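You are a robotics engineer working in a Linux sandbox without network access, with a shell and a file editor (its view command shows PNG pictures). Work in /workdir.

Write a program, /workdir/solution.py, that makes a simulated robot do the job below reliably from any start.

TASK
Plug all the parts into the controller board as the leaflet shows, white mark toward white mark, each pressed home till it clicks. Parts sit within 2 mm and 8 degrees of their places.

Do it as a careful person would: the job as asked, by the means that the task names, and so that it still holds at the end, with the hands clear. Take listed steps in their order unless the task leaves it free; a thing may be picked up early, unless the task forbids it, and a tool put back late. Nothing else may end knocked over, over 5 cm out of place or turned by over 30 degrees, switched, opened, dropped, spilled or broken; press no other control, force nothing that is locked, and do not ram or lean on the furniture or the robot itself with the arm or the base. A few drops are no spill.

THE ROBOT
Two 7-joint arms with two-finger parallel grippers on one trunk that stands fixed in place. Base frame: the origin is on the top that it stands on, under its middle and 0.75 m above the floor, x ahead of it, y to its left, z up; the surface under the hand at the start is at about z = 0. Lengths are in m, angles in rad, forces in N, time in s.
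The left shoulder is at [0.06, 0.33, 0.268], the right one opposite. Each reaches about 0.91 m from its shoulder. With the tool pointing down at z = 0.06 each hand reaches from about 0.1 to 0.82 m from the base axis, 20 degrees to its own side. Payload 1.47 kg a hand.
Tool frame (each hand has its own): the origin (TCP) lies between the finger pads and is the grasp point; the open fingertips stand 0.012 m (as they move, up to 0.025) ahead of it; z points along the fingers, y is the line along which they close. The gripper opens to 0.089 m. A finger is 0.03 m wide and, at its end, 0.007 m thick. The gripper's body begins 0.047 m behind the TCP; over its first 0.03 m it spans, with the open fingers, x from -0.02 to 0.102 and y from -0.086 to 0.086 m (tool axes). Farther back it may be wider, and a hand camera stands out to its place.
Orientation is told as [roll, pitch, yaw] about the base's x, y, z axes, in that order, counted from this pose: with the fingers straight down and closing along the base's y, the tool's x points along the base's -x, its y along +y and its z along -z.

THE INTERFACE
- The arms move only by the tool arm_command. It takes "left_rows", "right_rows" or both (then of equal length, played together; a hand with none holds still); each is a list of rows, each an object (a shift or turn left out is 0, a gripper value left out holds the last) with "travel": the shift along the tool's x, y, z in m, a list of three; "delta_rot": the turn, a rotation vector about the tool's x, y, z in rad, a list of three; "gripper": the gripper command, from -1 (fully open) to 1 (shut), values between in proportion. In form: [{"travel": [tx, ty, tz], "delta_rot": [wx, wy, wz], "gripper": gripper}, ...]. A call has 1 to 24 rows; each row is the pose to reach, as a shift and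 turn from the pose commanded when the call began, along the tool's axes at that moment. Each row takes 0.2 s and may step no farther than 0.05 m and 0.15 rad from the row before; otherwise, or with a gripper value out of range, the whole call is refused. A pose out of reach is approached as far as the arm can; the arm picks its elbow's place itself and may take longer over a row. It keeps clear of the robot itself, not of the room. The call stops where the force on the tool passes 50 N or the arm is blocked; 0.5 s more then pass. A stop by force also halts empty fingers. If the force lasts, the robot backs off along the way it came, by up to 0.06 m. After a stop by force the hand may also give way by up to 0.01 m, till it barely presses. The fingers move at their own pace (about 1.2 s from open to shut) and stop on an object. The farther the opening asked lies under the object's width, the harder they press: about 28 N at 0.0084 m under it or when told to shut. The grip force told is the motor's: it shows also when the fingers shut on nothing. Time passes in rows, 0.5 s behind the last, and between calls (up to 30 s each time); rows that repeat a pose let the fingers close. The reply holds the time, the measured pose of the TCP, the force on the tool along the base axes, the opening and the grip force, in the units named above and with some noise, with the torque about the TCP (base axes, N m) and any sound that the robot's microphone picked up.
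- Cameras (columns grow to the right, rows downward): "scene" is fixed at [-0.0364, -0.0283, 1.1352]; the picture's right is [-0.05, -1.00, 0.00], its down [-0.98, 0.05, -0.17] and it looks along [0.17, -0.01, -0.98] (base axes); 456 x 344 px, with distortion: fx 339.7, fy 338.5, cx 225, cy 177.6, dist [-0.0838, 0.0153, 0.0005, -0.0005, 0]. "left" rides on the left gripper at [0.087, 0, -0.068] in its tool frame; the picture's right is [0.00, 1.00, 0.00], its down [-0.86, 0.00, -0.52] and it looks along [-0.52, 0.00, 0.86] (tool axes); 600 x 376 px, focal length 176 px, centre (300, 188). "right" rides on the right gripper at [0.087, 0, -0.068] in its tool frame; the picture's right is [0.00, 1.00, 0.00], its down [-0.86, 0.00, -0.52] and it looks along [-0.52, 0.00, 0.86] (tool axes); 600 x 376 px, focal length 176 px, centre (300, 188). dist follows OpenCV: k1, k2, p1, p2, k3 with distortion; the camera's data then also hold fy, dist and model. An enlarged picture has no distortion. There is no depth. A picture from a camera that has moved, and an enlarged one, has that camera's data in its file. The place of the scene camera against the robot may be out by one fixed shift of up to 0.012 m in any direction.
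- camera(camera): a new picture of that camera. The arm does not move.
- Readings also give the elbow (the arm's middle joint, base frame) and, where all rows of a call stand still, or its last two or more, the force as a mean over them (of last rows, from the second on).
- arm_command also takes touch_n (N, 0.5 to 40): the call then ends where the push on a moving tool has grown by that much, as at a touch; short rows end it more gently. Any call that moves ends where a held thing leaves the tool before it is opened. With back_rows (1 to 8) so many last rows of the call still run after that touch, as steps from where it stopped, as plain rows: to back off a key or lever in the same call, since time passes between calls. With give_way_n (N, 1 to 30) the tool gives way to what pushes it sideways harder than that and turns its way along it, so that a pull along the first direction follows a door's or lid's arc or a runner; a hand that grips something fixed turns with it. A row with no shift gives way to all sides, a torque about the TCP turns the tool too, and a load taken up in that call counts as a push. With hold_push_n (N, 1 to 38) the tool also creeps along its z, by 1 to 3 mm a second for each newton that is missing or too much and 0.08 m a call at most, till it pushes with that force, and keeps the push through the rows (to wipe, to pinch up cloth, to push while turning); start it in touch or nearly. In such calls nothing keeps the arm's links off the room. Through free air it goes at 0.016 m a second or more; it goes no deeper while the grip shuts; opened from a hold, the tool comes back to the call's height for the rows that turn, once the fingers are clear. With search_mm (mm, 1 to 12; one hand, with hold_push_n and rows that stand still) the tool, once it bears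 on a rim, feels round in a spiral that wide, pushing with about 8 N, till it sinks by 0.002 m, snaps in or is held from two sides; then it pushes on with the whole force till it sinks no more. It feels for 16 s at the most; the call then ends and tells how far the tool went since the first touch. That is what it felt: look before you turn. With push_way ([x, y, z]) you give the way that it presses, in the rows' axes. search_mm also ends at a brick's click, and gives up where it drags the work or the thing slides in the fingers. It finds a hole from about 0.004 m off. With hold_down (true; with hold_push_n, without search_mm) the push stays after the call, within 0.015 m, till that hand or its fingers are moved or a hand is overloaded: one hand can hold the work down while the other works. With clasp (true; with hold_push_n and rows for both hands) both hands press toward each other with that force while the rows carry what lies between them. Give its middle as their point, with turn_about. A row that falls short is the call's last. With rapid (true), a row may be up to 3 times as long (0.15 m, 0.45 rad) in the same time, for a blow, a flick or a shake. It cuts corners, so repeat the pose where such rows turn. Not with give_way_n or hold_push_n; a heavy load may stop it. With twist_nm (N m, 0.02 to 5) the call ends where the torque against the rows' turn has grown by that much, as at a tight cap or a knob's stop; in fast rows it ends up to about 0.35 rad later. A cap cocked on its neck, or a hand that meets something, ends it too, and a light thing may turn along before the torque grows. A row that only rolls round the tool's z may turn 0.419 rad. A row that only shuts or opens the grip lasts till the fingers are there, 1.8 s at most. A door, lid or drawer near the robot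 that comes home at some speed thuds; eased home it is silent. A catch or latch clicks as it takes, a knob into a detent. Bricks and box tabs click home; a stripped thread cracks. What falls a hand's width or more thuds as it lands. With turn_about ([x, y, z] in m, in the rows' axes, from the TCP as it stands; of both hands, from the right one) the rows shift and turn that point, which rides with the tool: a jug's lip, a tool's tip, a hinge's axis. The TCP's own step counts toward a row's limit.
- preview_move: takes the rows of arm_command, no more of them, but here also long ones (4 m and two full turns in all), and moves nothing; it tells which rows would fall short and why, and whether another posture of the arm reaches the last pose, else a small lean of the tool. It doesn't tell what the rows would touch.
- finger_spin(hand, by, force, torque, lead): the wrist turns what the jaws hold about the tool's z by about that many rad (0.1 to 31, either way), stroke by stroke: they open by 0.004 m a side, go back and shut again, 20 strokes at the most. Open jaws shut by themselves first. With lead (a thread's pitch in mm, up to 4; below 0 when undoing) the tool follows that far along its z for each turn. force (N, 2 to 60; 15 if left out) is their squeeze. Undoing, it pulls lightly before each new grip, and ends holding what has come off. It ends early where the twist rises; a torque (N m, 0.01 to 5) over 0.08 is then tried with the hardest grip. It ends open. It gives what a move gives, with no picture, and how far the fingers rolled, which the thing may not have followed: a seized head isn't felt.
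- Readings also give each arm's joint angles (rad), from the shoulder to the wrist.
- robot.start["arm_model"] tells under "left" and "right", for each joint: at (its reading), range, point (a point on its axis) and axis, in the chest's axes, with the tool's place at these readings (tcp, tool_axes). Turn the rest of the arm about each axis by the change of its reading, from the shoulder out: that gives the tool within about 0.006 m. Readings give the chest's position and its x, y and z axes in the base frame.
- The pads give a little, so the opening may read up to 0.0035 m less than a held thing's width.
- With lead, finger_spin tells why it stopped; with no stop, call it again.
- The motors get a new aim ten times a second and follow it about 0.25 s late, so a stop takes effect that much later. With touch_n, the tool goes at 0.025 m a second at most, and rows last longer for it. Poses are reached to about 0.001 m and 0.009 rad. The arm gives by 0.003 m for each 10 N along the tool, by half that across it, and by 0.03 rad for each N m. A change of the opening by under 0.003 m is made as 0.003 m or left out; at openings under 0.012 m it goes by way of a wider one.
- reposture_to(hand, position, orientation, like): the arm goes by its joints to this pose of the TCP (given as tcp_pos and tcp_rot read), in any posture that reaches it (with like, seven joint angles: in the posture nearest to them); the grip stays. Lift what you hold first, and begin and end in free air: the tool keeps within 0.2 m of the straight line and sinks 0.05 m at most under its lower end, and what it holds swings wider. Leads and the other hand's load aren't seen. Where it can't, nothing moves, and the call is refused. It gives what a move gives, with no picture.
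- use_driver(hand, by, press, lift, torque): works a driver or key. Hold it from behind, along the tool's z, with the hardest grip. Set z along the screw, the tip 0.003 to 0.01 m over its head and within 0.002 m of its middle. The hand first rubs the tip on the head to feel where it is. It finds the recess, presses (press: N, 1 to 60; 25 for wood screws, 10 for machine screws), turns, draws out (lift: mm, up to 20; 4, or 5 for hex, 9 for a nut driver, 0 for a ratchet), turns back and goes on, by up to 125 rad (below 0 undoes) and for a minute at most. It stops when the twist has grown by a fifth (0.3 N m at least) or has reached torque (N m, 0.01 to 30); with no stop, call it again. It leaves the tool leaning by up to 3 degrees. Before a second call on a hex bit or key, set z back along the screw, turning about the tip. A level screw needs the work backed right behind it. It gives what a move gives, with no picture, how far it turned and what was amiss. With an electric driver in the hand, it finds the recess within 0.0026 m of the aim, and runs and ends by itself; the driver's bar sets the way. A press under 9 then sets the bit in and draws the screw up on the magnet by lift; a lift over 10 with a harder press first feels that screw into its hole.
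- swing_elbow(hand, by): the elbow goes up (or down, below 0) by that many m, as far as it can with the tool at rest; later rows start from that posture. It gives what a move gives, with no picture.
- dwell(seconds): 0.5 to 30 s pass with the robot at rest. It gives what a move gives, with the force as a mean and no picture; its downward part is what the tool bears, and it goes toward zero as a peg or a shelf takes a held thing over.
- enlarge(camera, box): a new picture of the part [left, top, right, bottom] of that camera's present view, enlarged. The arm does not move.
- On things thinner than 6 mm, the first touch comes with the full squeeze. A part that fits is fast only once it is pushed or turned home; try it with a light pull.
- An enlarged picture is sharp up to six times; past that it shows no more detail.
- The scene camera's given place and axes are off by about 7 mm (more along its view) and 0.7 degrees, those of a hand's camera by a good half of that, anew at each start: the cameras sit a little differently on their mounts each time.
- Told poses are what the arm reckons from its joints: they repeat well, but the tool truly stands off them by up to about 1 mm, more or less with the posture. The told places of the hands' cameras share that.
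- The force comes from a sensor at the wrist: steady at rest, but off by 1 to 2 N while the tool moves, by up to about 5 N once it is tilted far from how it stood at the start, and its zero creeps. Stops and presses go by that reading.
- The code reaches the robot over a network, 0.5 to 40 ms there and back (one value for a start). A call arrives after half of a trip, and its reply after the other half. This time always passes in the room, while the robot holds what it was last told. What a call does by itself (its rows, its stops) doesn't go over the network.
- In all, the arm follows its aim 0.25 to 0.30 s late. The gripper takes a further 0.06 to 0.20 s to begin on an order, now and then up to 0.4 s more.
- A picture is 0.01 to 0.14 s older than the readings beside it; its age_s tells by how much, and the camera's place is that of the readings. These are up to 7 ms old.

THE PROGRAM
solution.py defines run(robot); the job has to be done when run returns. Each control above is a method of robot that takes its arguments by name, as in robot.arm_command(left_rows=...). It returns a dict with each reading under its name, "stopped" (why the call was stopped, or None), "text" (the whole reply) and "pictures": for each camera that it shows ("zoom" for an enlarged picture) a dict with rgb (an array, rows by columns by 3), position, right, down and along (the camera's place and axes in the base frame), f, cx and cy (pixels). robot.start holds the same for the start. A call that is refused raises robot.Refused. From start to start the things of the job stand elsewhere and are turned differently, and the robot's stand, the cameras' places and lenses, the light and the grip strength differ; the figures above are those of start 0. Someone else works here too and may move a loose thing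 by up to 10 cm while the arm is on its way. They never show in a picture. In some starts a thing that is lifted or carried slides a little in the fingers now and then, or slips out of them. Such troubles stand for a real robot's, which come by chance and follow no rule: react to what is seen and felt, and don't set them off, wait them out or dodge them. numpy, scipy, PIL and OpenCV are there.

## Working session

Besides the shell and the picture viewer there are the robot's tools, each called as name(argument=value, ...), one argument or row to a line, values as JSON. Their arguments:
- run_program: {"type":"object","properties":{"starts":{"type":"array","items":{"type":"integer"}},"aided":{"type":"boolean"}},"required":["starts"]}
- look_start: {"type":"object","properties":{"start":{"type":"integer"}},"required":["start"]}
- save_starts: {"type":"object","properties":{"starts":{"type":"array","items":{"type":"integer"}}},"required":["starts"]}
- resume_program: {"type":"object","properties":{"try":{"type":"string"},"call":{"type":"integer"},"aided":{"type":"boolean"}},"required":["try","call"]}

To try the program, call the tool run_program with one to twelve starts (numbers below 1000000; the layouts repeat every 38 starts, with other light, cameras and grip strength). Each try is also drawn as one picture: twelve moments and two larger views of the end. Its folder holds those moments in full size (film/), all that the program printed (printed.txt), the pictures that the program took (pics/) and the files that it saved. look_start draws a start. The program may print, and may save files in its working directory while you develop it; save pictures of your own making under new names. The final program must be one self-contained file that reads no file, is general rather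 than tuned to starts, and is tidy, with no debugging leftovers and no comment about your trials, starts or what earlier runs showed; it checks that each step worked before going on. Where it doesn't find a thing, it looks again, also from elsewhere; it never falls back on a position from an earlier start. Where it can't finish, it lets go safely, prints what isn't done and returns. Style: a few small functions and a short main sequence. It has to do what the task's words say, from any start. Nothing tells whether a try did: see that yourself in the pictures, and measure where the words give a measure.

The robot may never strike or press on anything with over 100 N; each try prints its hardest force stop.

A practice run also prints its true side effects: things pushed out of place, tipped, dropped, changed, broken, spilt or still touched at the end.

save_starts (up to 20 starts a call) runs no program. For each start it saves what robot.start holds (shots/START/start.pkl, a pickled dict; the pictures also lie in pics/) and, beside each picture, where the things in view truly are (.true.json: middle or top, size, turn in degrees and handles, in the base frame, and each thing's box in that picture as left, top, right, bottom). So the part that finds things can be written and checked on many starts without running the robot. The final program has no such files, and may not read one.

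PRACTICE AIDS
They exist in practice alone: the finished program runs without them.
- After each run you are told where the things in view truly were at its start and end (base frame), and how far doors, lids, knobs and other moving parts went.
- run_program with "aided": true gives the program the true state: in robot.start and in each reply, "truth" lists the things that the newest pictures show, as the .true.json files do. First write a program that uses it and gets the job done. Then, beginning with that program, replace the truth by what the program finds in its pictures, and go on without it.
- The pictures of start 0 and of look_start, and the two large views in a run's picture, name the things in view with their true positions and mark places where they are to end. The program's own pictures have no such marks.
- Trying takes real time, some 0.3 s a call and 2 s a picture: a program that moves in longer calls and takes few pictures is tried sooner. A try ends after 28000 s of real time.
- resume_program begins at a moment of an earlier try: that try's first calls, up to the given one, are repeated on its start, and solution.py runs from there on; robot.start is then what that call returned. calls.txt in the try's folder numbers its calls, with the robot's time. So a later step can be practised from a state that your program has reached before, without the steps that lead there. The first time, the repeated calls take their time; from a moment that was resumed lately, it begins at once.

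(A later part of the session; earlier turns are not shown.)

```bash
cd /workdir && cat src/f_plan.py src/g_arm.py
```

```text
# ---------------------------------------------------------------- room for the arms

OPEN, PLAY, HOVER = 0.089, 0.005, 0.08
# One finger, from the middle of its tip's inner edge, and the rest of the hand, in the tool's axes (mm).
FINGER = MM * np.vstack([shell((-15, 0, -38), (15, 7, 0), 5), shell((-8, 7, -38), (8, 13, -10), 7),
                         shell((-18, 0, -72), (18, 42, -38), 11)])
BODY = MM * np.vstack([shell(low, high, 16) for low, high in (
    ((-32, -54, -80), (32, 54, -43)), ((-62, -54, -155), (41, 54, -78)), ((32, -18, -105), (102, 18, -57)),
    ((102, -18, -105), (115, 18, -70)), ((-48, -48, -290), (48, 48, -155)))])


def reach(opening):
    """How far the fingertips stand ahead of the TCP."""
    return 0.0252 - 2.6 * (opening - 0.018) ** 2


def fingers(*openings):
    one = np.vstack([FINGER + (0, opening / 2, reach(opening)) for opening in openings])
    return np.vstack([one, one * (1, -1, 1)])


def strain(joints, before):
    """How awkward postures are: twisted, stretched, folded, near the joints' limits or far from the one before."""
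    margins, change = np.minimum(joints - JOINT_LOW, JOINT_HIGH - joints), np.abs(joints - before)
    elbow, wrist = joints[:, 3], joints[:, 5]
    return (joints ** 2 @ (0.1, 0, 0.4, 0, 0.4, 0, 0) + 2 * (np.maximum(0.6 - margins, 0) ** 2).sum(1)
            + 8 * np.maximum(1.2 - elbow, 0) ** 2 + 8 * np.maximum(elbow - 2.7, 0) + 2 * np.maximum(0.3 - wrist, 0) ** 2
            + 1.5 * (wrist * before[5] < 0) + 0.2 * change[:, :6].max(1) + 0.06 * change[:, 6])


def pieces(side, start, end):
    """The postures that part a move by the joints into pieces in which the tool neither strays nor sags much."""
    tcp = forward(side, np.linspace(start, end, 12))[2]
    stray = np.linalg.norm(tcp - np.linspace(tcp[0], tcp[-1], 12), axis=1).max()
    if stray < 0.15 and tcp[:, 2].min() > tcp[[0, -1], 2].min() - 0.03:
        return [end]
    return pieces(side, start, (start + end) / 2) + pieces(side, (start + end) / 2, end)


def tucked(side, joints):
    """The posture that points the same way as this one, with the hand drawn in and up."""
    x, y, _ = forward(side, joints)[1] - SHOULDER[side]
    return np.array([np.arctan2(y, x) * JOINT_SIGN[side][0], -0.2, 0, 1.8, 0, 1.8, joints[6]])


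class Room:
    """What a map of heights leaves free for the fingers, the hand and the forearm."""

    def __init__(self, heights):
        self.near, self.wide = cv2.dilate(heights, disc(2)), cv2.dilate(heights, disc(6))
        self.far, self.low = cv2.dilate(heights, np.ones((101, 101), np.uint8)), np.minimum(self.wide, 0.06)

    @staticmethod
    def above(heights, points):
        return (points[..., 2] - heights[cells(points)]).min(-1)

    def gaps(self, tool, *openings):
        """How far the hand could still sink: if it is placed well, and if it is some mm off to a side."""
        tips, body = apply(tool, fingers(*openings)), self.above(self.wide, apply(tool, BODY))
        return min(self.above(self.near, tips), body), min(self.above(self.wide, tips), body - 0.005)

    def forearm_gap(self, side, joints):
        """The room that the forearm has to spare from what is under it and from the other arm's shoulder."""
        elbow, wrist, _, _ = forward(side, joints)
        forearm = np.linspace(elbow, wrist, 10, axis=-2)
        from_other = np.linalg.norm((forearm - SHOULDER[side] * (1, -1, 1))[..., :2], axis=-1).min(-1)
        return np.minimum(self.above(self.far, forearm) - 0.06, from_other - 0.22)

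    def postures(self, side, tool):
        joints = inverse(side, tool)
        return joints[self.forearm_gap(side, joints) > 0]

    def passable(self, side, start, end, points, tight):
        """Whether the arm, with these points of the tool, goes by its joints from one posture to another in free air.

        Within a hand's width of the tight postures it need only be getting clear, of low things and of tall ones.
        """
        path, count = np.vstack([tight, np.linspace(start, end, 30)]), len(tight)
        _, _, tcp, axes = forward(side, path)
        hand = tcp[:, None] + points @ axes.transpose(0, 2, 1)
        spare = np.array([self.above(self.low, hand) - 0.025, self.above(self.wide, hand) - 0.025, self.forearm_gap(side, path)])
        nearness = ramp(np.linalg.norm(tcp[:, None] - tcp[:count], axis=2), 0.12, 0)
        return (spare > (nearness * (spare[:, None, :count] - 2 * MM)).min(2, initial=0))[:, count + 1:-1].all()


# ---------------------------------------------------------------- planning

# A grip holds the part at a pose in the tool's frame; the jaws come to it with an opening and shut to a width.
# A step carries the part so to a goal: its seat, or a free spot.
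Grip = namedtuple('Grip', 'cost arm joints hold opening width')
Step = namedtuple('Step', 'cost grip goal seats')


def squeeze(skin, give):
    """Where the pads meet a part that gives so far, from its points between the fingertips: (extent, middle, width)."""
    aside, ahead = np.abs(skin[:, 0]) - 0.015, skin[:, 2]
    may, surely = skin[(aside < 1.5 * MM) & (ahead < 1.5 * MM), 1], skin[(aside < -MM) & (ahead < -MM)]
    touched = [surely[np.abs(surely[:, 1] - end) < give] for end in (may.min(initial=1), may.max(initial=-1))]
    if min(map(len, touched)) == 0:
        return 0, None, None
    extent = min(np.ptp(points, axis=0).sum() for points in touched)
    return extent, np.mean([points.mean(0) for points in touched], axis=0), np.ptp(may)


def squared(rotation):
    """A part's turn with that of its axes set plumb that is nearest to it."""
    axis = np.argmax(np.abs(rotation[2]))
    top = rotation[:, axis] * np.sign(rotation[2, axis])
    return Rotation.from_rotvec(np.cross(top, UP)).as_matrix() @ rotation


def flips(kind, placed):
    """How often a part has to be tipped over before it can be seated; a fuse is seated straight from its side."""
    return max(int(1.5 - np.clip(placed[2, 2] / 1.4, -0.51, 0.51)) - (kind in FUSES), 0)


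def cheapest(steps):
    return min((step for step in steps if step and step.cost < np.inf), key=lambda step: step.cost, default=None)


class Planner:
    """Finds the next step toward seating a part in a socket."""

    def __init__(self, bench, arms, part, socket, barred):
        self.bench, self.arms, self.part, self.kind, self.socket, self.barred = bench, arms, part, part.kind, socket, barred
        self.heights = bench.heights(without=part)
        self.room, self.known = Room(self.heights), {}

    def effort(self, arm, tool, before):
        """What it costs an arm to come down to a pose, infinite if it can't or has failed there, and the posture."""
        roughly = arm, *np.rint(tool[:3] * (10, 10, 10, 25)).flat
        if roughly not in self.known:
            self.known[roughly] = [self.room.postures(arm.side, raised(tool, lift)) for lift in (0, HOVER)]
        low, high = self.known[roughly]
        if not (len(low) and len(high)) or any(arm is other and close(tool, failed, 0.02, 0.2) for other, failed in self.barred):
            return np.inf, None
        joints = low[np.argmin(strain(low, before))]
        far = max(np.linalg.norm((tool[:3, 3] - SHOULDER[arm.side])[:2]) - 0.5, 0)
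        return (strain(low, before).min() + strain(high, joints).min()) / 2 + 4 * far, joints

    def placings(self, placed, rotation, across, give):
        """Good places for the hand, so turned, round a part: (cost, tool pose, width)."""
        kind, lying = self.kind, abs(placed[2, 2]) < 0.7
        middle, skin = apply(placed, kind.middle), apply(placed, kind.skin)
        span, tilt = np.ptp(skin @ rotation[:, 1]), np.arccos(np.clip(-rotation[2, 2], -1, 1))
        for offset in MM * (np.arange(-18, 19, 3) if lying else np.arange(-12, 13, 6)):
            tool = pose(middle + offset * across - reach(span) * rotation[:, 2], rotation)
            gap, safe_gap = self.room.gaps(tool, span, span + 2 * PLAY)
            over_foot = middle[2] - 0.015 * np.sin(tilt) - skin[:, 2].min()
            for lift in {max(1.5 * MM - gap, height * MM - over_foot) for height in ([2] if lying else [4, 6.5, 9, 11.5, 14])}:
                tips = middle + offset * across + lift * UP
                extent, touch, width = squeeze((skin - tips) @ rotation, give)
                if extent > 0.004:
                    touch = tips + rotation @ touch
                    lever = np.linalg.norm(np.cross(touch - middle, rotation[:, 1]))
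                    cost = 4 * ramp(extent, 0.024, 0) + 80 * lever + 1.5 * ramp(safe_gap + lift, MM, -0.002)
                    yield cost, raised(tool, lift) @ pose((0, (touch - tips) @ rotation[:, 1], 0)), width

    def grips(self, placed, askew=False):
        """The ways to take a part with the hand clear of all else, best first; if askew, also by its corners."""
        axes, found = squared(placed[:3, :3]) if askew else placed[:3, :3], []
        plumb = np.argmax(np.abs(axes[2]))
        down, count = -np.sign(axes[2, plumb]) * axes[:, plumb], 48 if askew else 12 if self.kind.round and plumb == 2 else 4
        tilts = (0, 20, 40) if placed[2, 2] > 0.7 and not askew else (0, 15, 30, 37, 45, 52, 60)
        for spin, tilt in product(np.arange(count) * 2 * np.pi / count, {*tilts, *np.negative(tilts)}):
            closing = Rotation.from_rotvec(down * spin).apply(axes[:, plumb - 1])
            straight = np.c_[np.cross(closing, down), closing, down]
            rotation = straight @ turn(1, np.radians(tilt))
            placings = self.placings(placed, rotation, straight[:, 0], 0.008 if askew else 0.0003)
            for cost, tool, width in sorted(placings, key=lambda entry: entry[0])[:7]:
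                cramped = self.room.gaps(raised(tool, HOVER), OPEN)[1] < 0.015
                for arm in self.arms:
                    effort, joints = self.effort(arm, tool, arm.joints)
                    effort += 0.3 * arm.parked() - 1.5 * arm.hovers(tool) + 2 * cramped + askew * abs(np.sin(2 * spin))
                    found.append(Grip(cost + effort, arm, joints, np.linalg.inv(tool) @ placed,
                                      width + 2 * PLAY if cramped else OPEN, width))
        return sorted((grip for grip in found if grip.cost < np.inf), key=lambda grip: grip.cost)

    def seatings(self, placed):
        """The steps that carry a part straight to its seat."""
        for grip, spin in product(self.grips(placed), range(self.kind.turns)):
            seat = self.socket.seat(self.bench.board) @ pose(rotation=turn(2, 2 * np.pi * spin / self.kind.turns))
            tool = seat @ np.linalg.inv(grip.hold)
            tilt, facing = np.arccos(np.clip(-tool[2, 2], -1, 1)), abs(tool[:3, 1] @ self.bench.board[:3, 1])
            beyond = (apply(tool, CAMERA) - seat[:3, 3]) @ self.bench.board[:3, 0]
            if tilt < (1.1 if self.kind in FUSES else 0.4) and beyond < 0.03:
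                gap, safe_gap = self.room.gaps(tool, grip.width, grip.width + 2 * PLAY)
                if gap > -0.004:
                    cost = 2 * ramp(gap, 0, -0.004) + ramp(safe_gap, 0, -0.01) + 4 * tilt - 0.3 * facing
                    yield Step(grip.cost + cost + self.effort(grip.arm, tool, grip.joints)[0], grip, seat, True)

    def spots(self, placed):
        """Level places with room round them, well apart: (cost, point)."""
        room = MM * cv2.distanceTransform(np.uint8(self.bench.level & (self.heights < TRAY_RIM - MM)), cv2.DIST_L2, 3)
        points = sheet(np.array([0.1, -0.65, 0]), (45, 130), 0.01).reshape(-1, 3)
        points = points[room[cells(points)] > np.linalg.norm(self.kind.size[:2]) / 2 + 0.015]
        points[:, 2] = self.heights[cells(points)]
        ends = placed[:3, 3], self.socket.seat(self.bench.board)[:3, 3]
        inland = MM * cv2.distanceTransform(np.uint8(self.bench.level), cv2.DIST_L2, 3)
        costs = (3.6 * ramp(room[cells(points)], 0.06, 0) + 3 * ramp(inland[cells(points)], 0.13, 0)
                 + sum(np.linalg.norm(points - end, axis=1) for end in ends))
        kept = []
        for index in np.argsort(costs):
            if all(np.linalg.norm(points[index] - other) > 0.05 for _, other in kept):
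                kept.append((costs[index], points[index]))
        return kept[:24]

    def set_downs(self, placed, tip_over, askew=False):
        """The steps that carry a part to a free spot, as it rests or tipped a quarter turn toward upright."""
        ways = {}
        for grip in self.grips(placed, askew):
            held = np.linalg.inv(grip.hold)
            for quarter in (1, -1) if tip_over else (0,):
                rest = squared(placed[:3, :3] @ Rotation.from_rotvec(held[:3, 1] * quarter * np.pi / 2).as_matrix())
                tool = self.kind.resting(rest, 0, 0, 0) @ held
                useful = (not tip_over or rest[2, 2] > placed[2, 2] + 0.5) and not (self.kind in FUSES and abs(rest[2, 2]) > 0.7)
                if useful and apply(tool, np.vstack([fingers(grip.width), BODY]))[:, 2].min() > 1.5 * MM:
                    tilt = np.arccos(np.clip(-tool[2, 2], -1, 1))
                    ways.setdefault((grip.arm, held[:3, :3].round(2).tobytes()), (grip.cost + tilt * (1 if tip_over else 3), grip, rest))
        for (cost, grip, rest), (spot_cost, spot) in product(sorted(ways.values(), key=lambda way: way[0])[:6], self.spots(placed)):
            for yaw in np.arange(12) * np.pi / 6:
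                goal = self.kind.resting(turn(2, yaw) @ rest, *spot)
                tool = goal @ np.linalg.inv(grip.hold)
                gap, safe_gap = self.room.gaps(tool, grip.width + 2 * PLAY)
                if gap > MM:
                    cramped = 2 * ramp(safe_gap, MM, -0.005) + goal[0, 2]
                    yield Step(cost + spot_cost + cramped + self.effort(grip.arm, tool, grip.joints)[0], grip, goal, False)

    def first_step(self, placed, set_downs):
        """The best first step of a way to seat the part with so many set-downs between, at that way's cost; or None."""
        steps = self.set_downs(placed, flips(self.kind, placed) == set_downs) if set_downs else self.seatings(placed)
        tried, best = [], None
        for step in sorted((step for step in steps if step.cost < np.inf), key=lambda step: step.cost):
            if step.seats:
                return step
            if len(tried) == 8 or best and best.cost < step.cost + 3 + 6 * set_downs:
                break
            if not any(close(step.goal, goal, 0.1, 0.7) for goal in tried):
                tried.append(step.goal)
                if after := self.first_step(step.goal, set_downs - 1):
                    best = cheapest([best, step._replace(cost=step.cost + 3.5 + after.cost)])
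        return best

    def plan(self):
        """The next step by the shortest way, by a longer one if that is awkward, or else just out of a tight spot; or None."""
        needed = max(flips(self.kind, self.part.pose), self.bench.uneven(self.part))
        best = self.first_step(self.part.pose, needed)
        if not best or best.cost > 8 + 5 * (needed + (self.kind in FUSES)):
            best = cheapest([best, self.first_step(self.part.pose, needed + 1)])
        return best or cheapest(self.set_downs(self.part.pose, False, askew=True))


# ---------------------------------------------------------------- moving an arm

# Where a part is tried on its socket, in steps of a little more than the lead-in's width.
TRIALS = [(0, 0), (-1, 0), (0, -1), (1, 0), (0, 1), (-1, -1), (1, -1), (1, 1), (-1, 1), (0, 0)]


class Trouble(Exception):
    """A step did not go as planned."""


class Lost(Trouble):
    """Something is not where it was last seen, so the table has to be mapped anew."""


class Barred(Trouble):
    """An arm can't get to a pose; the arguments are the arm and that pose."""


class Arm:
    """One arm with its hand and its camera.

    It keeps the points of what it holds, whether the part in work has clicked, and where it has heard others pop out.
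    """

    def __init__(self, robot, side):
        self.robot, self.side, self.sign = robot, side, SIDES[side]
        self.mount, self.cast, self.load, self.clicked, self.pops = np.eye(4), None, [], False, []
        self.home = viewpoint((0.2, 0.6 * self.sign, 0.47), 0.6 * self.sign, 0.2)
        self.note(robot.start)
        picture = robot.start['pictures'][side]
        self.lens = View(self, picture, picture['rgb'])
        self.eye = np.linalg.inv(self.tool) @ self.lens.told

    def note(self, reply):
        rotation = Rotation.from_euler('xyz', reply[f'{self.side}_tcp_rot']).as_matrix() @ DOWN
        self.tool = pose(reply[f'{self.side}_tcp_pos'], rotation)
        self.joints, self.width = np.array(reply[f'{self.side}_joint angles']), reply[f'{self.side}_grip_width']
        for sound in re.findall(r'\b(?:snap|pop)\b', reply['text']):
            if sound == 'pop' and not self.clicked:
                self.pops.append(self.tool[:3, 3])
            self.clicked = sound == 'snap'
        if len(self.load) and ('left the tool' in reply['text'] or self.empty()):
            self.load = []
            raise Trouble('a part has slipped out of the fingers')
        return reply['stopped']

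    def empty(self):
        return self.width < 0.004

    def parked(self):
        return close(self.tool, self.home, 0.02, 0.2)

    def hovers(self, tool):
        return close(self.tool, raised(tool, HOVER), 0.02, 0.3)

    def rows(self, target, stride=0.03):
        """The rows of a straight move."""
        change = np.linalg.inv(self.tool) @ target
        shift, spin = change[:3, 3], rotvec(change[:3, :3])
        count = min(int(max(np.linalg.norm(shift) / stride, np.linalg.norm(spin) / 0.1)) + 1, 24)
        return [{'travel': (shift * share).tolist(), 'delta_rot': (spin * share).tolist()}
                for share in np.arange(1, count + 1) / count]

    def command(self, rows, **options):
        return self.note(self.robot.arm_command(**{f'{self.side}_rows': rows}, **options))

    def move(self, target, stride=0.03, **options):
        return self.command(self.rows(target, stride), **options)

    def reaches(self, target):
        return 'fall short' not in self.robot.preview_move(**{f'{self.side}_rows': self.rows(target)})['text']

    def grip(self, opening):
        return self.command([{'gripper': 1 - 2 * min(opening / OPEN, 1)}])

    def spread(self, opening):
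        if not len(self.load) and abs(opening - self.width) > 0.004:
            self.grip(opening)

    def rest(self, seconds=0.5):
        return self.note(self.robot.dwell(seconds=seconds))

    def route(self, room, tool, lift, refused):
        """Postures that lead through free air to so far over a pose, ending in one that suits going down to it."""
        def untried(joints):
            return all(np.abs(joints - other).max() > 0.3 for other in refused)

        def best(target, near, pull=20):
            joints = np.reshape(list(filter(untried, room.postures(self.side, target))), (-1, 7))
            return list(joints[np.argsort(strain(joints, near) + pull * np.abs(joints - near).max(1))[:1]])

        def cost(start, end):
            stops = pieces(self.side, start, end)
            if not (all(map(untried, stops)) and room.passable(self.side, start, end, points, [self.joints, goal])):
                return np.inf
            tcp = forward(self.side, np.linspace(start, end, 8))[2]
            detour = np.linalg.norm(tcp - self.tool[:3, 3], axis=1) + np.linalg.norm(tcp - target[:3, 3], axis=1)
            risk = len(self.load) and 30 * (detour.mean() - np.linalg.norm((target - self.tool)[:3, 3]))
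            return (len(stops) + np.abs(end - start).max()) * (1 + risk)

        def level(share, height):
            joints = self.joints + share * (goal - self.joints)
            return best(raised(pose((self.tool + share * (target - self.tool))[:3, 3], forward(self.side, joints)[3]), height), joints)

        points, target = np.vstack([BODY, fingers(self.width), *self.load]), raised(tool, lift)
        while (len(refused) < 8 and room.above(room.near, apply(target, points)) > 0
               and (goals := [joints for low in best(tool, self.joints, 0) for joints in best(target, low)])):
            goal = goals[0]
            over = [joints for near, low in ((self.joints, self.tool), (goal, target))
                    for height in (0.06, 0.15) for joints in best(raised(low, height), near)]
            between = [joints for share in (0.25, 0.5, 0.75) for joints in level(share, 0.03) if len(self.load)]
            drawn_in = [joints + share * (tucked(self.side, joints) - joints)
                        for joints in np.linspace(self.joints, goal, 3) for share in (0.15, 0.4, 1)]
            nodes = [self.joints, *over, *between, *drawn_in, goal]
            costs = [[cost(start, end) if i < j else 0 for j, end in enumerate(nodes)] for i, start in enumerate(nodes)]
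            _, before = dijkstra(costs, directed=False, indices=0, return_predecessors=True)
            path = [len(nodes) - 1]
            while path[0] > 0:
                path.insert(0, before[path[0]])
            if path[0] == 0:
                return [joints for i, j in pairwise(path) for joints in pieces(self.side, nodes[i], nodes[j])]
            refused.append(goal)
        raise Barred(self, tool)

    def travel(self, room, tool, lift=0, opening=OPEN):
        """Go by the joints to a pose, or to so far over it; an empty hand has an opening there."""
        self.spread(min(opening, self.width))
        refused = []
        while True:
            stops = self.route(room, tool, lift, refused)
            try:
                for joints in stops:
                    self.reposture(joints, raised(tool, lift) if joints is stops[-1] else None)
                return self.spread(opening)
            except self.robot.Refused:
                refused.append(joints)
                if len(refused) % 3 == 0 and self.joints[3] > 2.6:
                    self.unfold(room)

    def unfold(self, room):
        """Take the hand a little up and away from the shoulder, if there is room."""
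        outward = (self.tool[:3, 3] - SHOULDER[self.side]) * (1, 1, 0)
        target = pose(0.07 * outward / np.linalg.norm(outward) + 0.04 * UP) @ self.tool
        if room.gaps(target, self.width)[1] > 0.05:
            self.move(target, touch_n=7)

    def reposture(self, joints, tool=None, halvings=3):
        """Go to a posture, by halves if the robot refuses to make the move in one."""
        tool = pose(*forward(self.side, joints)[2:]) if tool is None else tool
        angles = Rotation.from_matrix(tool[:3, :3] @ DOWN).as_euler('xyz')
        try:
            reply = self.robot.reposture_to(hand=self.side, position=tool[:3, 3].tolist(), orientation=angles.tolist(), like=joints.tolist())
        except self.robot.Refused:
            if not (halvings and len(self.load)):
                raise
            self.reposture((self.joints + joints) / 2, None, halvings - 1)
            return self.reposture(joints, tool, halvings - 1)
        if self.note(reply):
            raise Lost(reply['stopped'])

    def enlarged(self, left, top, zoom):
        height, width = np.floor_divide(self.lens.rgb.shape[:2], zoom)
        box = [int(edge) for edge in (left, top, left + width, top + height)]
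        return self.robot.enlarge(camera=self.side, box=box)['pictures']['zoom']

    def look(self, point, zoom):
        """An enlarged view round a point."""
        self.rest()
        self.lens.told, size = self.tool @ self.eye, np.array(self.lens.rgb.shape[1::-1])
        picture = self.enlarged(*np.clip(self.lens.project(point) - size / zoom / 2, 0, size - size // zoom), zoom)
        return View(self, picture, picture['rgb'])

    def scan(self, zoom, rows):
        """A sharp wide view, put together from rows of enlarged pictures that are brought to one exposure."""
        def evened(tile, row, column):
            gain = whole[row * height:(row + 1) * height, column * width:(column + 1) * width].mean((0, 1)) / tile.mean((0, 1))
            return np.uint8(np.minimum(tile * gain, 255))

        self.rest(0.7)
        whole = self.robot.camera(camera=self.side)['pictures'][self.side]['rgb']
        height, width = np.floor_divide(whole.shape[:2], zoom)
        tiles = [[self.enlarged(column * width, row * height, zoom) for column in range(zoom)] for row in range(rows)]
        return View(self, tiles[0][0], np.vstack([np.hstack([evened(tile['rgb'], i, j) for j, tile in enumerate(row)])
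                                                  for i, row in enumerate(tiles)]))

    def height_over(self, tool):
        return (self.tool - tool)[2, 3]

    def push(self, force):
        """Push straight down with a force, giving way to the sides."""
        self.command([{}] * 10, hold_push_n=force, push_way=(-self.tool[2, :3]).tolist(), give_way_n=1)

    def push_home(self, *forces):
        """Push with one force after the other till the click comes."""
        for force in forces:
            if not self.clicked:
                self.push(force)

    def holds(self):
        """Ease off by steps; tell whether the held part has clicked, or else stays put when it is nudged forward and back."""
        self.push(11)
        self.push(3)
        start = self.tool
        return self.clicked or all(self.move(pose((shift, 0, 0)) @ start, MM, touch_n=4) and close(self.tool, start, 0.002, 0.1)
                                   for shift in (0.006, -0.006))

    def insert(self, tool, depth):
        """Try the held part on and round a socket of this depth till it sinks in, and push it; tell whether it is in."""
        for _ in range(2):
            if self.move(raised(tool, depth + 0.004), touch_n=5):
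                break
            self.rest()
        if self.height_over(tool) > depth + 0.008:
            raise Lost('something is in the way')
        for aim in (pose((x * 1.6 * MM, y * 1.6 * MM, 0)) @ tool for x, y in TRIALS):
            self.move(pose((*aim[:2, 3], self.tool[2, 3] - MM), tool[:3, :3]), touch_n=5)
            self.move(raised(aim, -0.003), 0.0015, touch_n=4)
            self.push_home(7, 14)
            if self.clicked or self.height_over(tool) < 0.62 * depth + 0.8 * MM or self.holds():
                self.push_home(27)
                if self.holds():
                    return True
            self.rise(tool[2, 3] + depth + 0.01)
        return False

    def rise(self, height):
        """Go straight up to a height."""
        self.move(raised(self.tool, max(height - self.tool[2, 3], 0)))

    def let_go(self):
        """Open the fingers a little and rise clear."""
        self.load = []
        self.grip(self.width + 2 * PLAY)
        self.rise(self.tool[2, 3] + HOVER)
```

```bash
cd /workdir && cat src/h_job.py
```

```text
# ---------------------------------------------------------------- the job

class Job:
    """Both arms, what they know of the table, and the sockets that are done."""

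    def __init__(self, robot):
        self.arms = [Arm(robot, side) for side in SIDES]
        self.seated, self.barred, self.denied, self.places, self.bench, self.stale = [], [], [], [], None, True
        self.lookouts, self.mishaps = cycle([(0.31, 0.4), (0.25, 0.3), (0.35, 0.5)]), 0

    def bring(self, arm, tool, lift=0, opening=OPEN):
        """Get the other arm out of the way and this one to a pose, or to so far over it."""
        room = Room(self.bench.heights() if self.bench else np.zeros(CELLS, np.float32))
        for other in self.arms:
            if other is not arm and not other.parked():
                other.travel(room, other.home)
        if arm:
            arm.travel(room, tool, lift, opening)

    def view_board(self, arm, ahead, middle):
        """A wide view from so far ahead over the board, which is thought to lie at that y, and its pose in that view."""
        for x, y in ((ahead, 0.1), (0.28, -0.1), (0.25, 0.25), (0.22, 0)):
            self.bring(arm, viewpoint((x, middle + y * arm.sign, 0.45), 0, 0.33))
            view = arm.scan(4, 3)
            if (board := find_board(view, find_marks(view, 0.2))) is not None:
                return view, raised(board, BOARD_TOP - board[2, 3])
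        raise Lost('the board is not in sight')

    def calibrate(self, arm, overview, board):
        """Learn how the arm's camera sits and tints; give the board's pose as it then shows."""
        views = [overview]
        for x, y, yaw, pitch in ((-0.12, 0, 0, 0), (-0.08, -0.07, 1.57, 0.1), (-0.08, 0.07, -1.57, 0.1)):
            self.bring(arm, viewpoint(apply(board, (x, y * arm.sign, 0.19)), yaw * arm.sign, pitch))
            views.append(arm.scan(2, 2))
        if (board := calibrate(arm, views, board)) is None:
            raise Lost("the board's marks are not clear")
        arm.cast = white_balance(overview, board)
        return board

    def survey(self):
        """Map the table and find the loose parts, each time from other places."""
        views, board = [], self.bench.board if self.bench else np.eye(4)
        ahead, aside = next(self.lookouts)
        for arm in self.arms:
            view, board = self.view_board(arm, ahead, board[1, 3])
            if arm.cast is None:
                board = self.calibrate(arm, view, board)
            self.bring(arm, viewpoint((ahead, board[1, 3] + aside * arm.sign, 0.45), 0, 0.33))
            views += [view, arm.scan(4, 3)]
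        self.bench, self.barred, self.stale = Bench(*map_ground(views, board), board, self.seated), [], False
        self.bench.seek(views)
        self.suspect(board[:3, 3])

    def suspect(self, point):
        """Note the places where missing parts are to be sought: round a point first, then all over the table."""
        places = grid([0.08, 0.32, 0.56], self.bench.board[1, 3] + np.array([-0.38, 0, 0.38]), [0.02]).reshape(-1, 3)
        self.places = [np.r_[point[:2], 0.02], *sorted(places, key=lambda place: np.linalg.norm(place - point))]

    def search(self, point):
        """Look for the missing parts round a point, from three sides."""
        arm, views = self.arms[int(point[1] < 0)], []
        for back, aside in ((0.13, -0.13), (0.02, 0), (0.13, 0.13)):
            x = np.clip(point[0] - back, 0.2, 0.45)
            with suppress(Barred):
                self.bring(arm, viewpoint((x, point[1] + aside, 0.38), 0, 0.35 - np.arctan2(point[0] - x, 0.36)))
                views.append(arm.look(point, 3))
                self.follow_board(sight_board(views[-1], self.bench.board, point))
        if len(views) > 1:
            self.bench.seek(views)

    def follow_board(self, board):
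        """Take the board to be where it was just seen; if it has moved far, the rest of the map is stale."""
        if board is not None:
            self.stale |= not close(self.bench.board, board, 0.01, 0.1)
            self.bench.place(board)

    def examine(self, arm, part):
        """Look closely at a part from where the arm is, and from other sides in doubt or after mishaps."""
        sides = iter(np.arctan2(-arm.tool[0, 1], arm.tool[1, 1]) + np.pi * np.array([1, 0.5, -0.5, 0.25, -0.25]))
        while self.bench.inspect(part, arm.look(part.middle(), 3)):
            for yaw in sides if self.bench.doubtful(part) or part.looks < min(self.mishaps, 3) else []:
                with suppress(Barred):
                    self.bring(arm, viewpoint(part.middle() + turn(2, yaw) @ (-0.13, 0, 0.18), yaw, 0))
                    break
            else:
                return
        self.bench.loose.remove(part)
        self.stale |= not any(map(part.near, self.denied))
        self.denied.append(part)
        raise Trouble(f'the {part.kind.name} is not where it seemed to be')

    def take(self, part, grip, exactly):
        """Come down round a part and close on it, if need be exactly as planned; give the grip as it has turned out."""
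        arm, tool = grip.arm, part.pose @ np.linalg.inv(grip.hold)
        part.patches, part.looks = [], 0
        if not arm.reaches(tool):
            raise Barred(arm, tool)
        arm.command([row | {'gripper': 1 - 2 * (grip.width + 2 * PLAY) / OPEN} for row in arm.rows(raised(tool, HOVER))])
        arm.move(tool, touch_n=7)
        if down := arm.height_over(tool) < 0.004:
            arm.grip(0)
        if not down or arm.empty() or exactly and abs(arm.width - grip.width) > 0.0022:
            arm.let_go()
            self.barred += [(arm, tool)] * (self.mishaps > 0)
            raise Trouble(f'the {part.kind.name} was not gripped')
        self.bench.loose.remove(part)
        hold = pose((np.linalg.inv(arm.tool) @ tool)[:3, 3] * (1, 0, 1)) @ grip.hold
        arm.load = apply(hold, part.kind.corners)
        return grip._replace(hold=hold)

    def set_down(self, kind, grip, goal):
        """Carry the held part to a place and let go of it there."""
        arm, tool = grip.arm, goal @ np.linalg.inv(grip.hold)
        self.bring(arm, tool, HOVER)
        if not arm.reaches(tool):
            raise Barred(arm, tool)
        arm.move(raised(tool, -MM), touch_n=5)
        arm.let_go()
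        self.bench.loose.append(Part(kind, goal))

    def sight(self, arm, point):
        """The board's pose as the arm's camera shows it near a point; if the marks are hidden, from nearer the robot."""
        for step_back in (0, 0.06, 0.06):
            if step_back:
                with suppress(Barred):
                    self.bring(arm, pose((-step_back, 0, step_back / 2)) @ arm.tool)
            seen = sight_board(arm.look(point, 2), self.bench.board, point)
            if seen is not None or (seen := sight_board(arm.scan(3, 3), self.bench.board, point)) is not None:
                return seen
        raise Lost('the board is not where it was')

    def plug_in(self, socket, grip, seat):
        """Carry the held part to its socket and push it home."""
        arm, board = grip.arm, self.bench.board
        self.bring(arm, seat @ np.linalg.inv(grip.hold), HOVER)
        self.follow_board(self.sight(arm, seat[:3, 3]))
        seat = self.bench.board @ np.linalg.inv(board) @ seat
        tool = seat @ np.linalg.inv(grip.hold)
        if not close(self.bench.board, board, 0.01, 0.1):
            return self.plug_in(socket, grip, seat)
        if not arm.hovers(tool):
            self.bring(arm, tool, HOVER)
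        if not arm.reaches(tool):
            raise Barred(arm, tool)
        if not arm.insert(tool, socket.kind.rim - socket.kind.foot):
            self.barred.append((arm, tool))
            raise Trouble(f'the {socket.kind.name} did not go in')
        off_seat = pose((arm.tool - tool)[:3, 3] * (1, 1, 0))
        arm.let_go()
        if not arm.clicked:
            self.press(arm, socket.kind, off_seat @ seat)

    def press(self, arm, kind, seat):
        """Press a part that sits in its socket harder than the grip can, with the shut fingertips."""
        top = raised(seat, kind.size[2] + reach(0))
        tool = min((top @ pose(rotation=turn(2, yaw) @ DOWN) for yaw in np.arange(4) * np.pi / 2),
                   key=lambda tool: strain(inverse(arm.side, tool), arm.joints).min(initial=np.inf))
        self.bring(arm, tool, 0.04, opening=0)
        arm.move(raised(tool, 0.01), touch_n=5)
        if arm.move(raised(tool, -0.003), 0.0015, touch_n=4) and arm.height_over(tool) < 0.006:
            arm.push_home(20, 30, 38, 38)
        arm.rise(tool[2, 3] + HOVER)
        if not arm.clicked:
            raise Trouble(f'the {kind.name} did not click')

    def put_back(self, part, grip):
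        """After a failed step, return a part that is still held, or else lower it where it is; get the hand clear."""
        arm = grip.arm
        with suppress(Trouble):
            arm.rise(0.13)
            if len(arm.load):
                return self.set_down(part.kind, grip, part.pose)
        self.suspect(arm.tool[:3, 3])
        with suppress(Trouble):
            if len(arm.load):
                arm.move(raised(arm.tool, 0.02 - arm.tool[2, 3]), touch_n=5)
                arm.let_go()
        arm.rise(0.13)

    def choose(self, socket):
        """A part for a socket, first one that has fallen on the board, and the next step with it."""
        def rank(part):
            return not self.bench.on_board(part.middle()), flips(part.kind, part.pose), not part.looks

        for part in sorted((part for part in self.bench.loose if part.kind is socket.kind), key=rank):
            if step := Planner(self.bench, self.arms, part, socket, self.barred).plan():
                return part, step
        raise Lost(f'no {socket.kind.name} is in sight and in reach')

    def advance(self, socket):
        """Do the next thing toward filling a socket: look at a part, set it down better, or plug it in."""
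        part, step = self.choose(socket)
        arm, tool = step.grip.arm, part.pose @ np.linalg.inv(step.grip.hold)
        if not (part.looks and arm.hovers(tool)):
            self.bring(arm, tool, HOVER, step.grip.opening)
            return self.examine(arm, part)
        grip = self.take(part, step.grip, step.seats)
        try:
            arm.move(raised(tool, HOVER))
            self.plug_in(socket, grip, step.goal) if step.seats else self.set_down(part.kind, grip, step.goal)
        except Trouble:
            self.put_back(part, grip)
            raise

    def heed_sounds(self, socket):
        """Count the socket in work as done if its part has clicked, and any that was heard to give up its part as not."""
        for arm in self.arms:
            for point in arm.pops[:len(self.seated)]:
                self.seated.remove(min(self.seated, key=lambda done: np.linalg.norm(done.seat(self.bench.board)[:3, 3] - point)))
                self.suspect(point)
            if arm.clicked:
                self.seated.append(socket)
            arm.clicked, arm.pops = False, []

    def fill(self, socket):
        """Work on a socket till its part has clicked, looking over the table again whenever something is amiss."""
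        surveys = self.mishaps = 0
        for _ in range(80):
            try:
                if self.stale:
                    surveys += 1
                    self.survey()
                elif self.places and self.bench.missing():
                    self.search(self.places.pop(0))
                else:
                    self.advance(socket)
            except Barred as trouble:
                self.barred.append(trouble.args)
            except Trouble as trouble:
                print(trouble)
                self.mishaps += 1
                self.stale |= isinstance(trouble, Lost)
            self.heed_sounds(socket)
            if socket in self.seated or self.stale and surveys == 5 or self.mishaps == 15:
                return


def run(robot):
    job = Job(robot)
    for socket in 2 * SOCKETS:
        if socket not in job.seated:
            job.fill(socket)
    with suppress(Trouble):
        job.bring(None, None)
    if left_over := [socket.kind.name for socket in SOCKETS if socket not in job.seated]:
        print('Not plugged in:', ', '.join(left_over))
```

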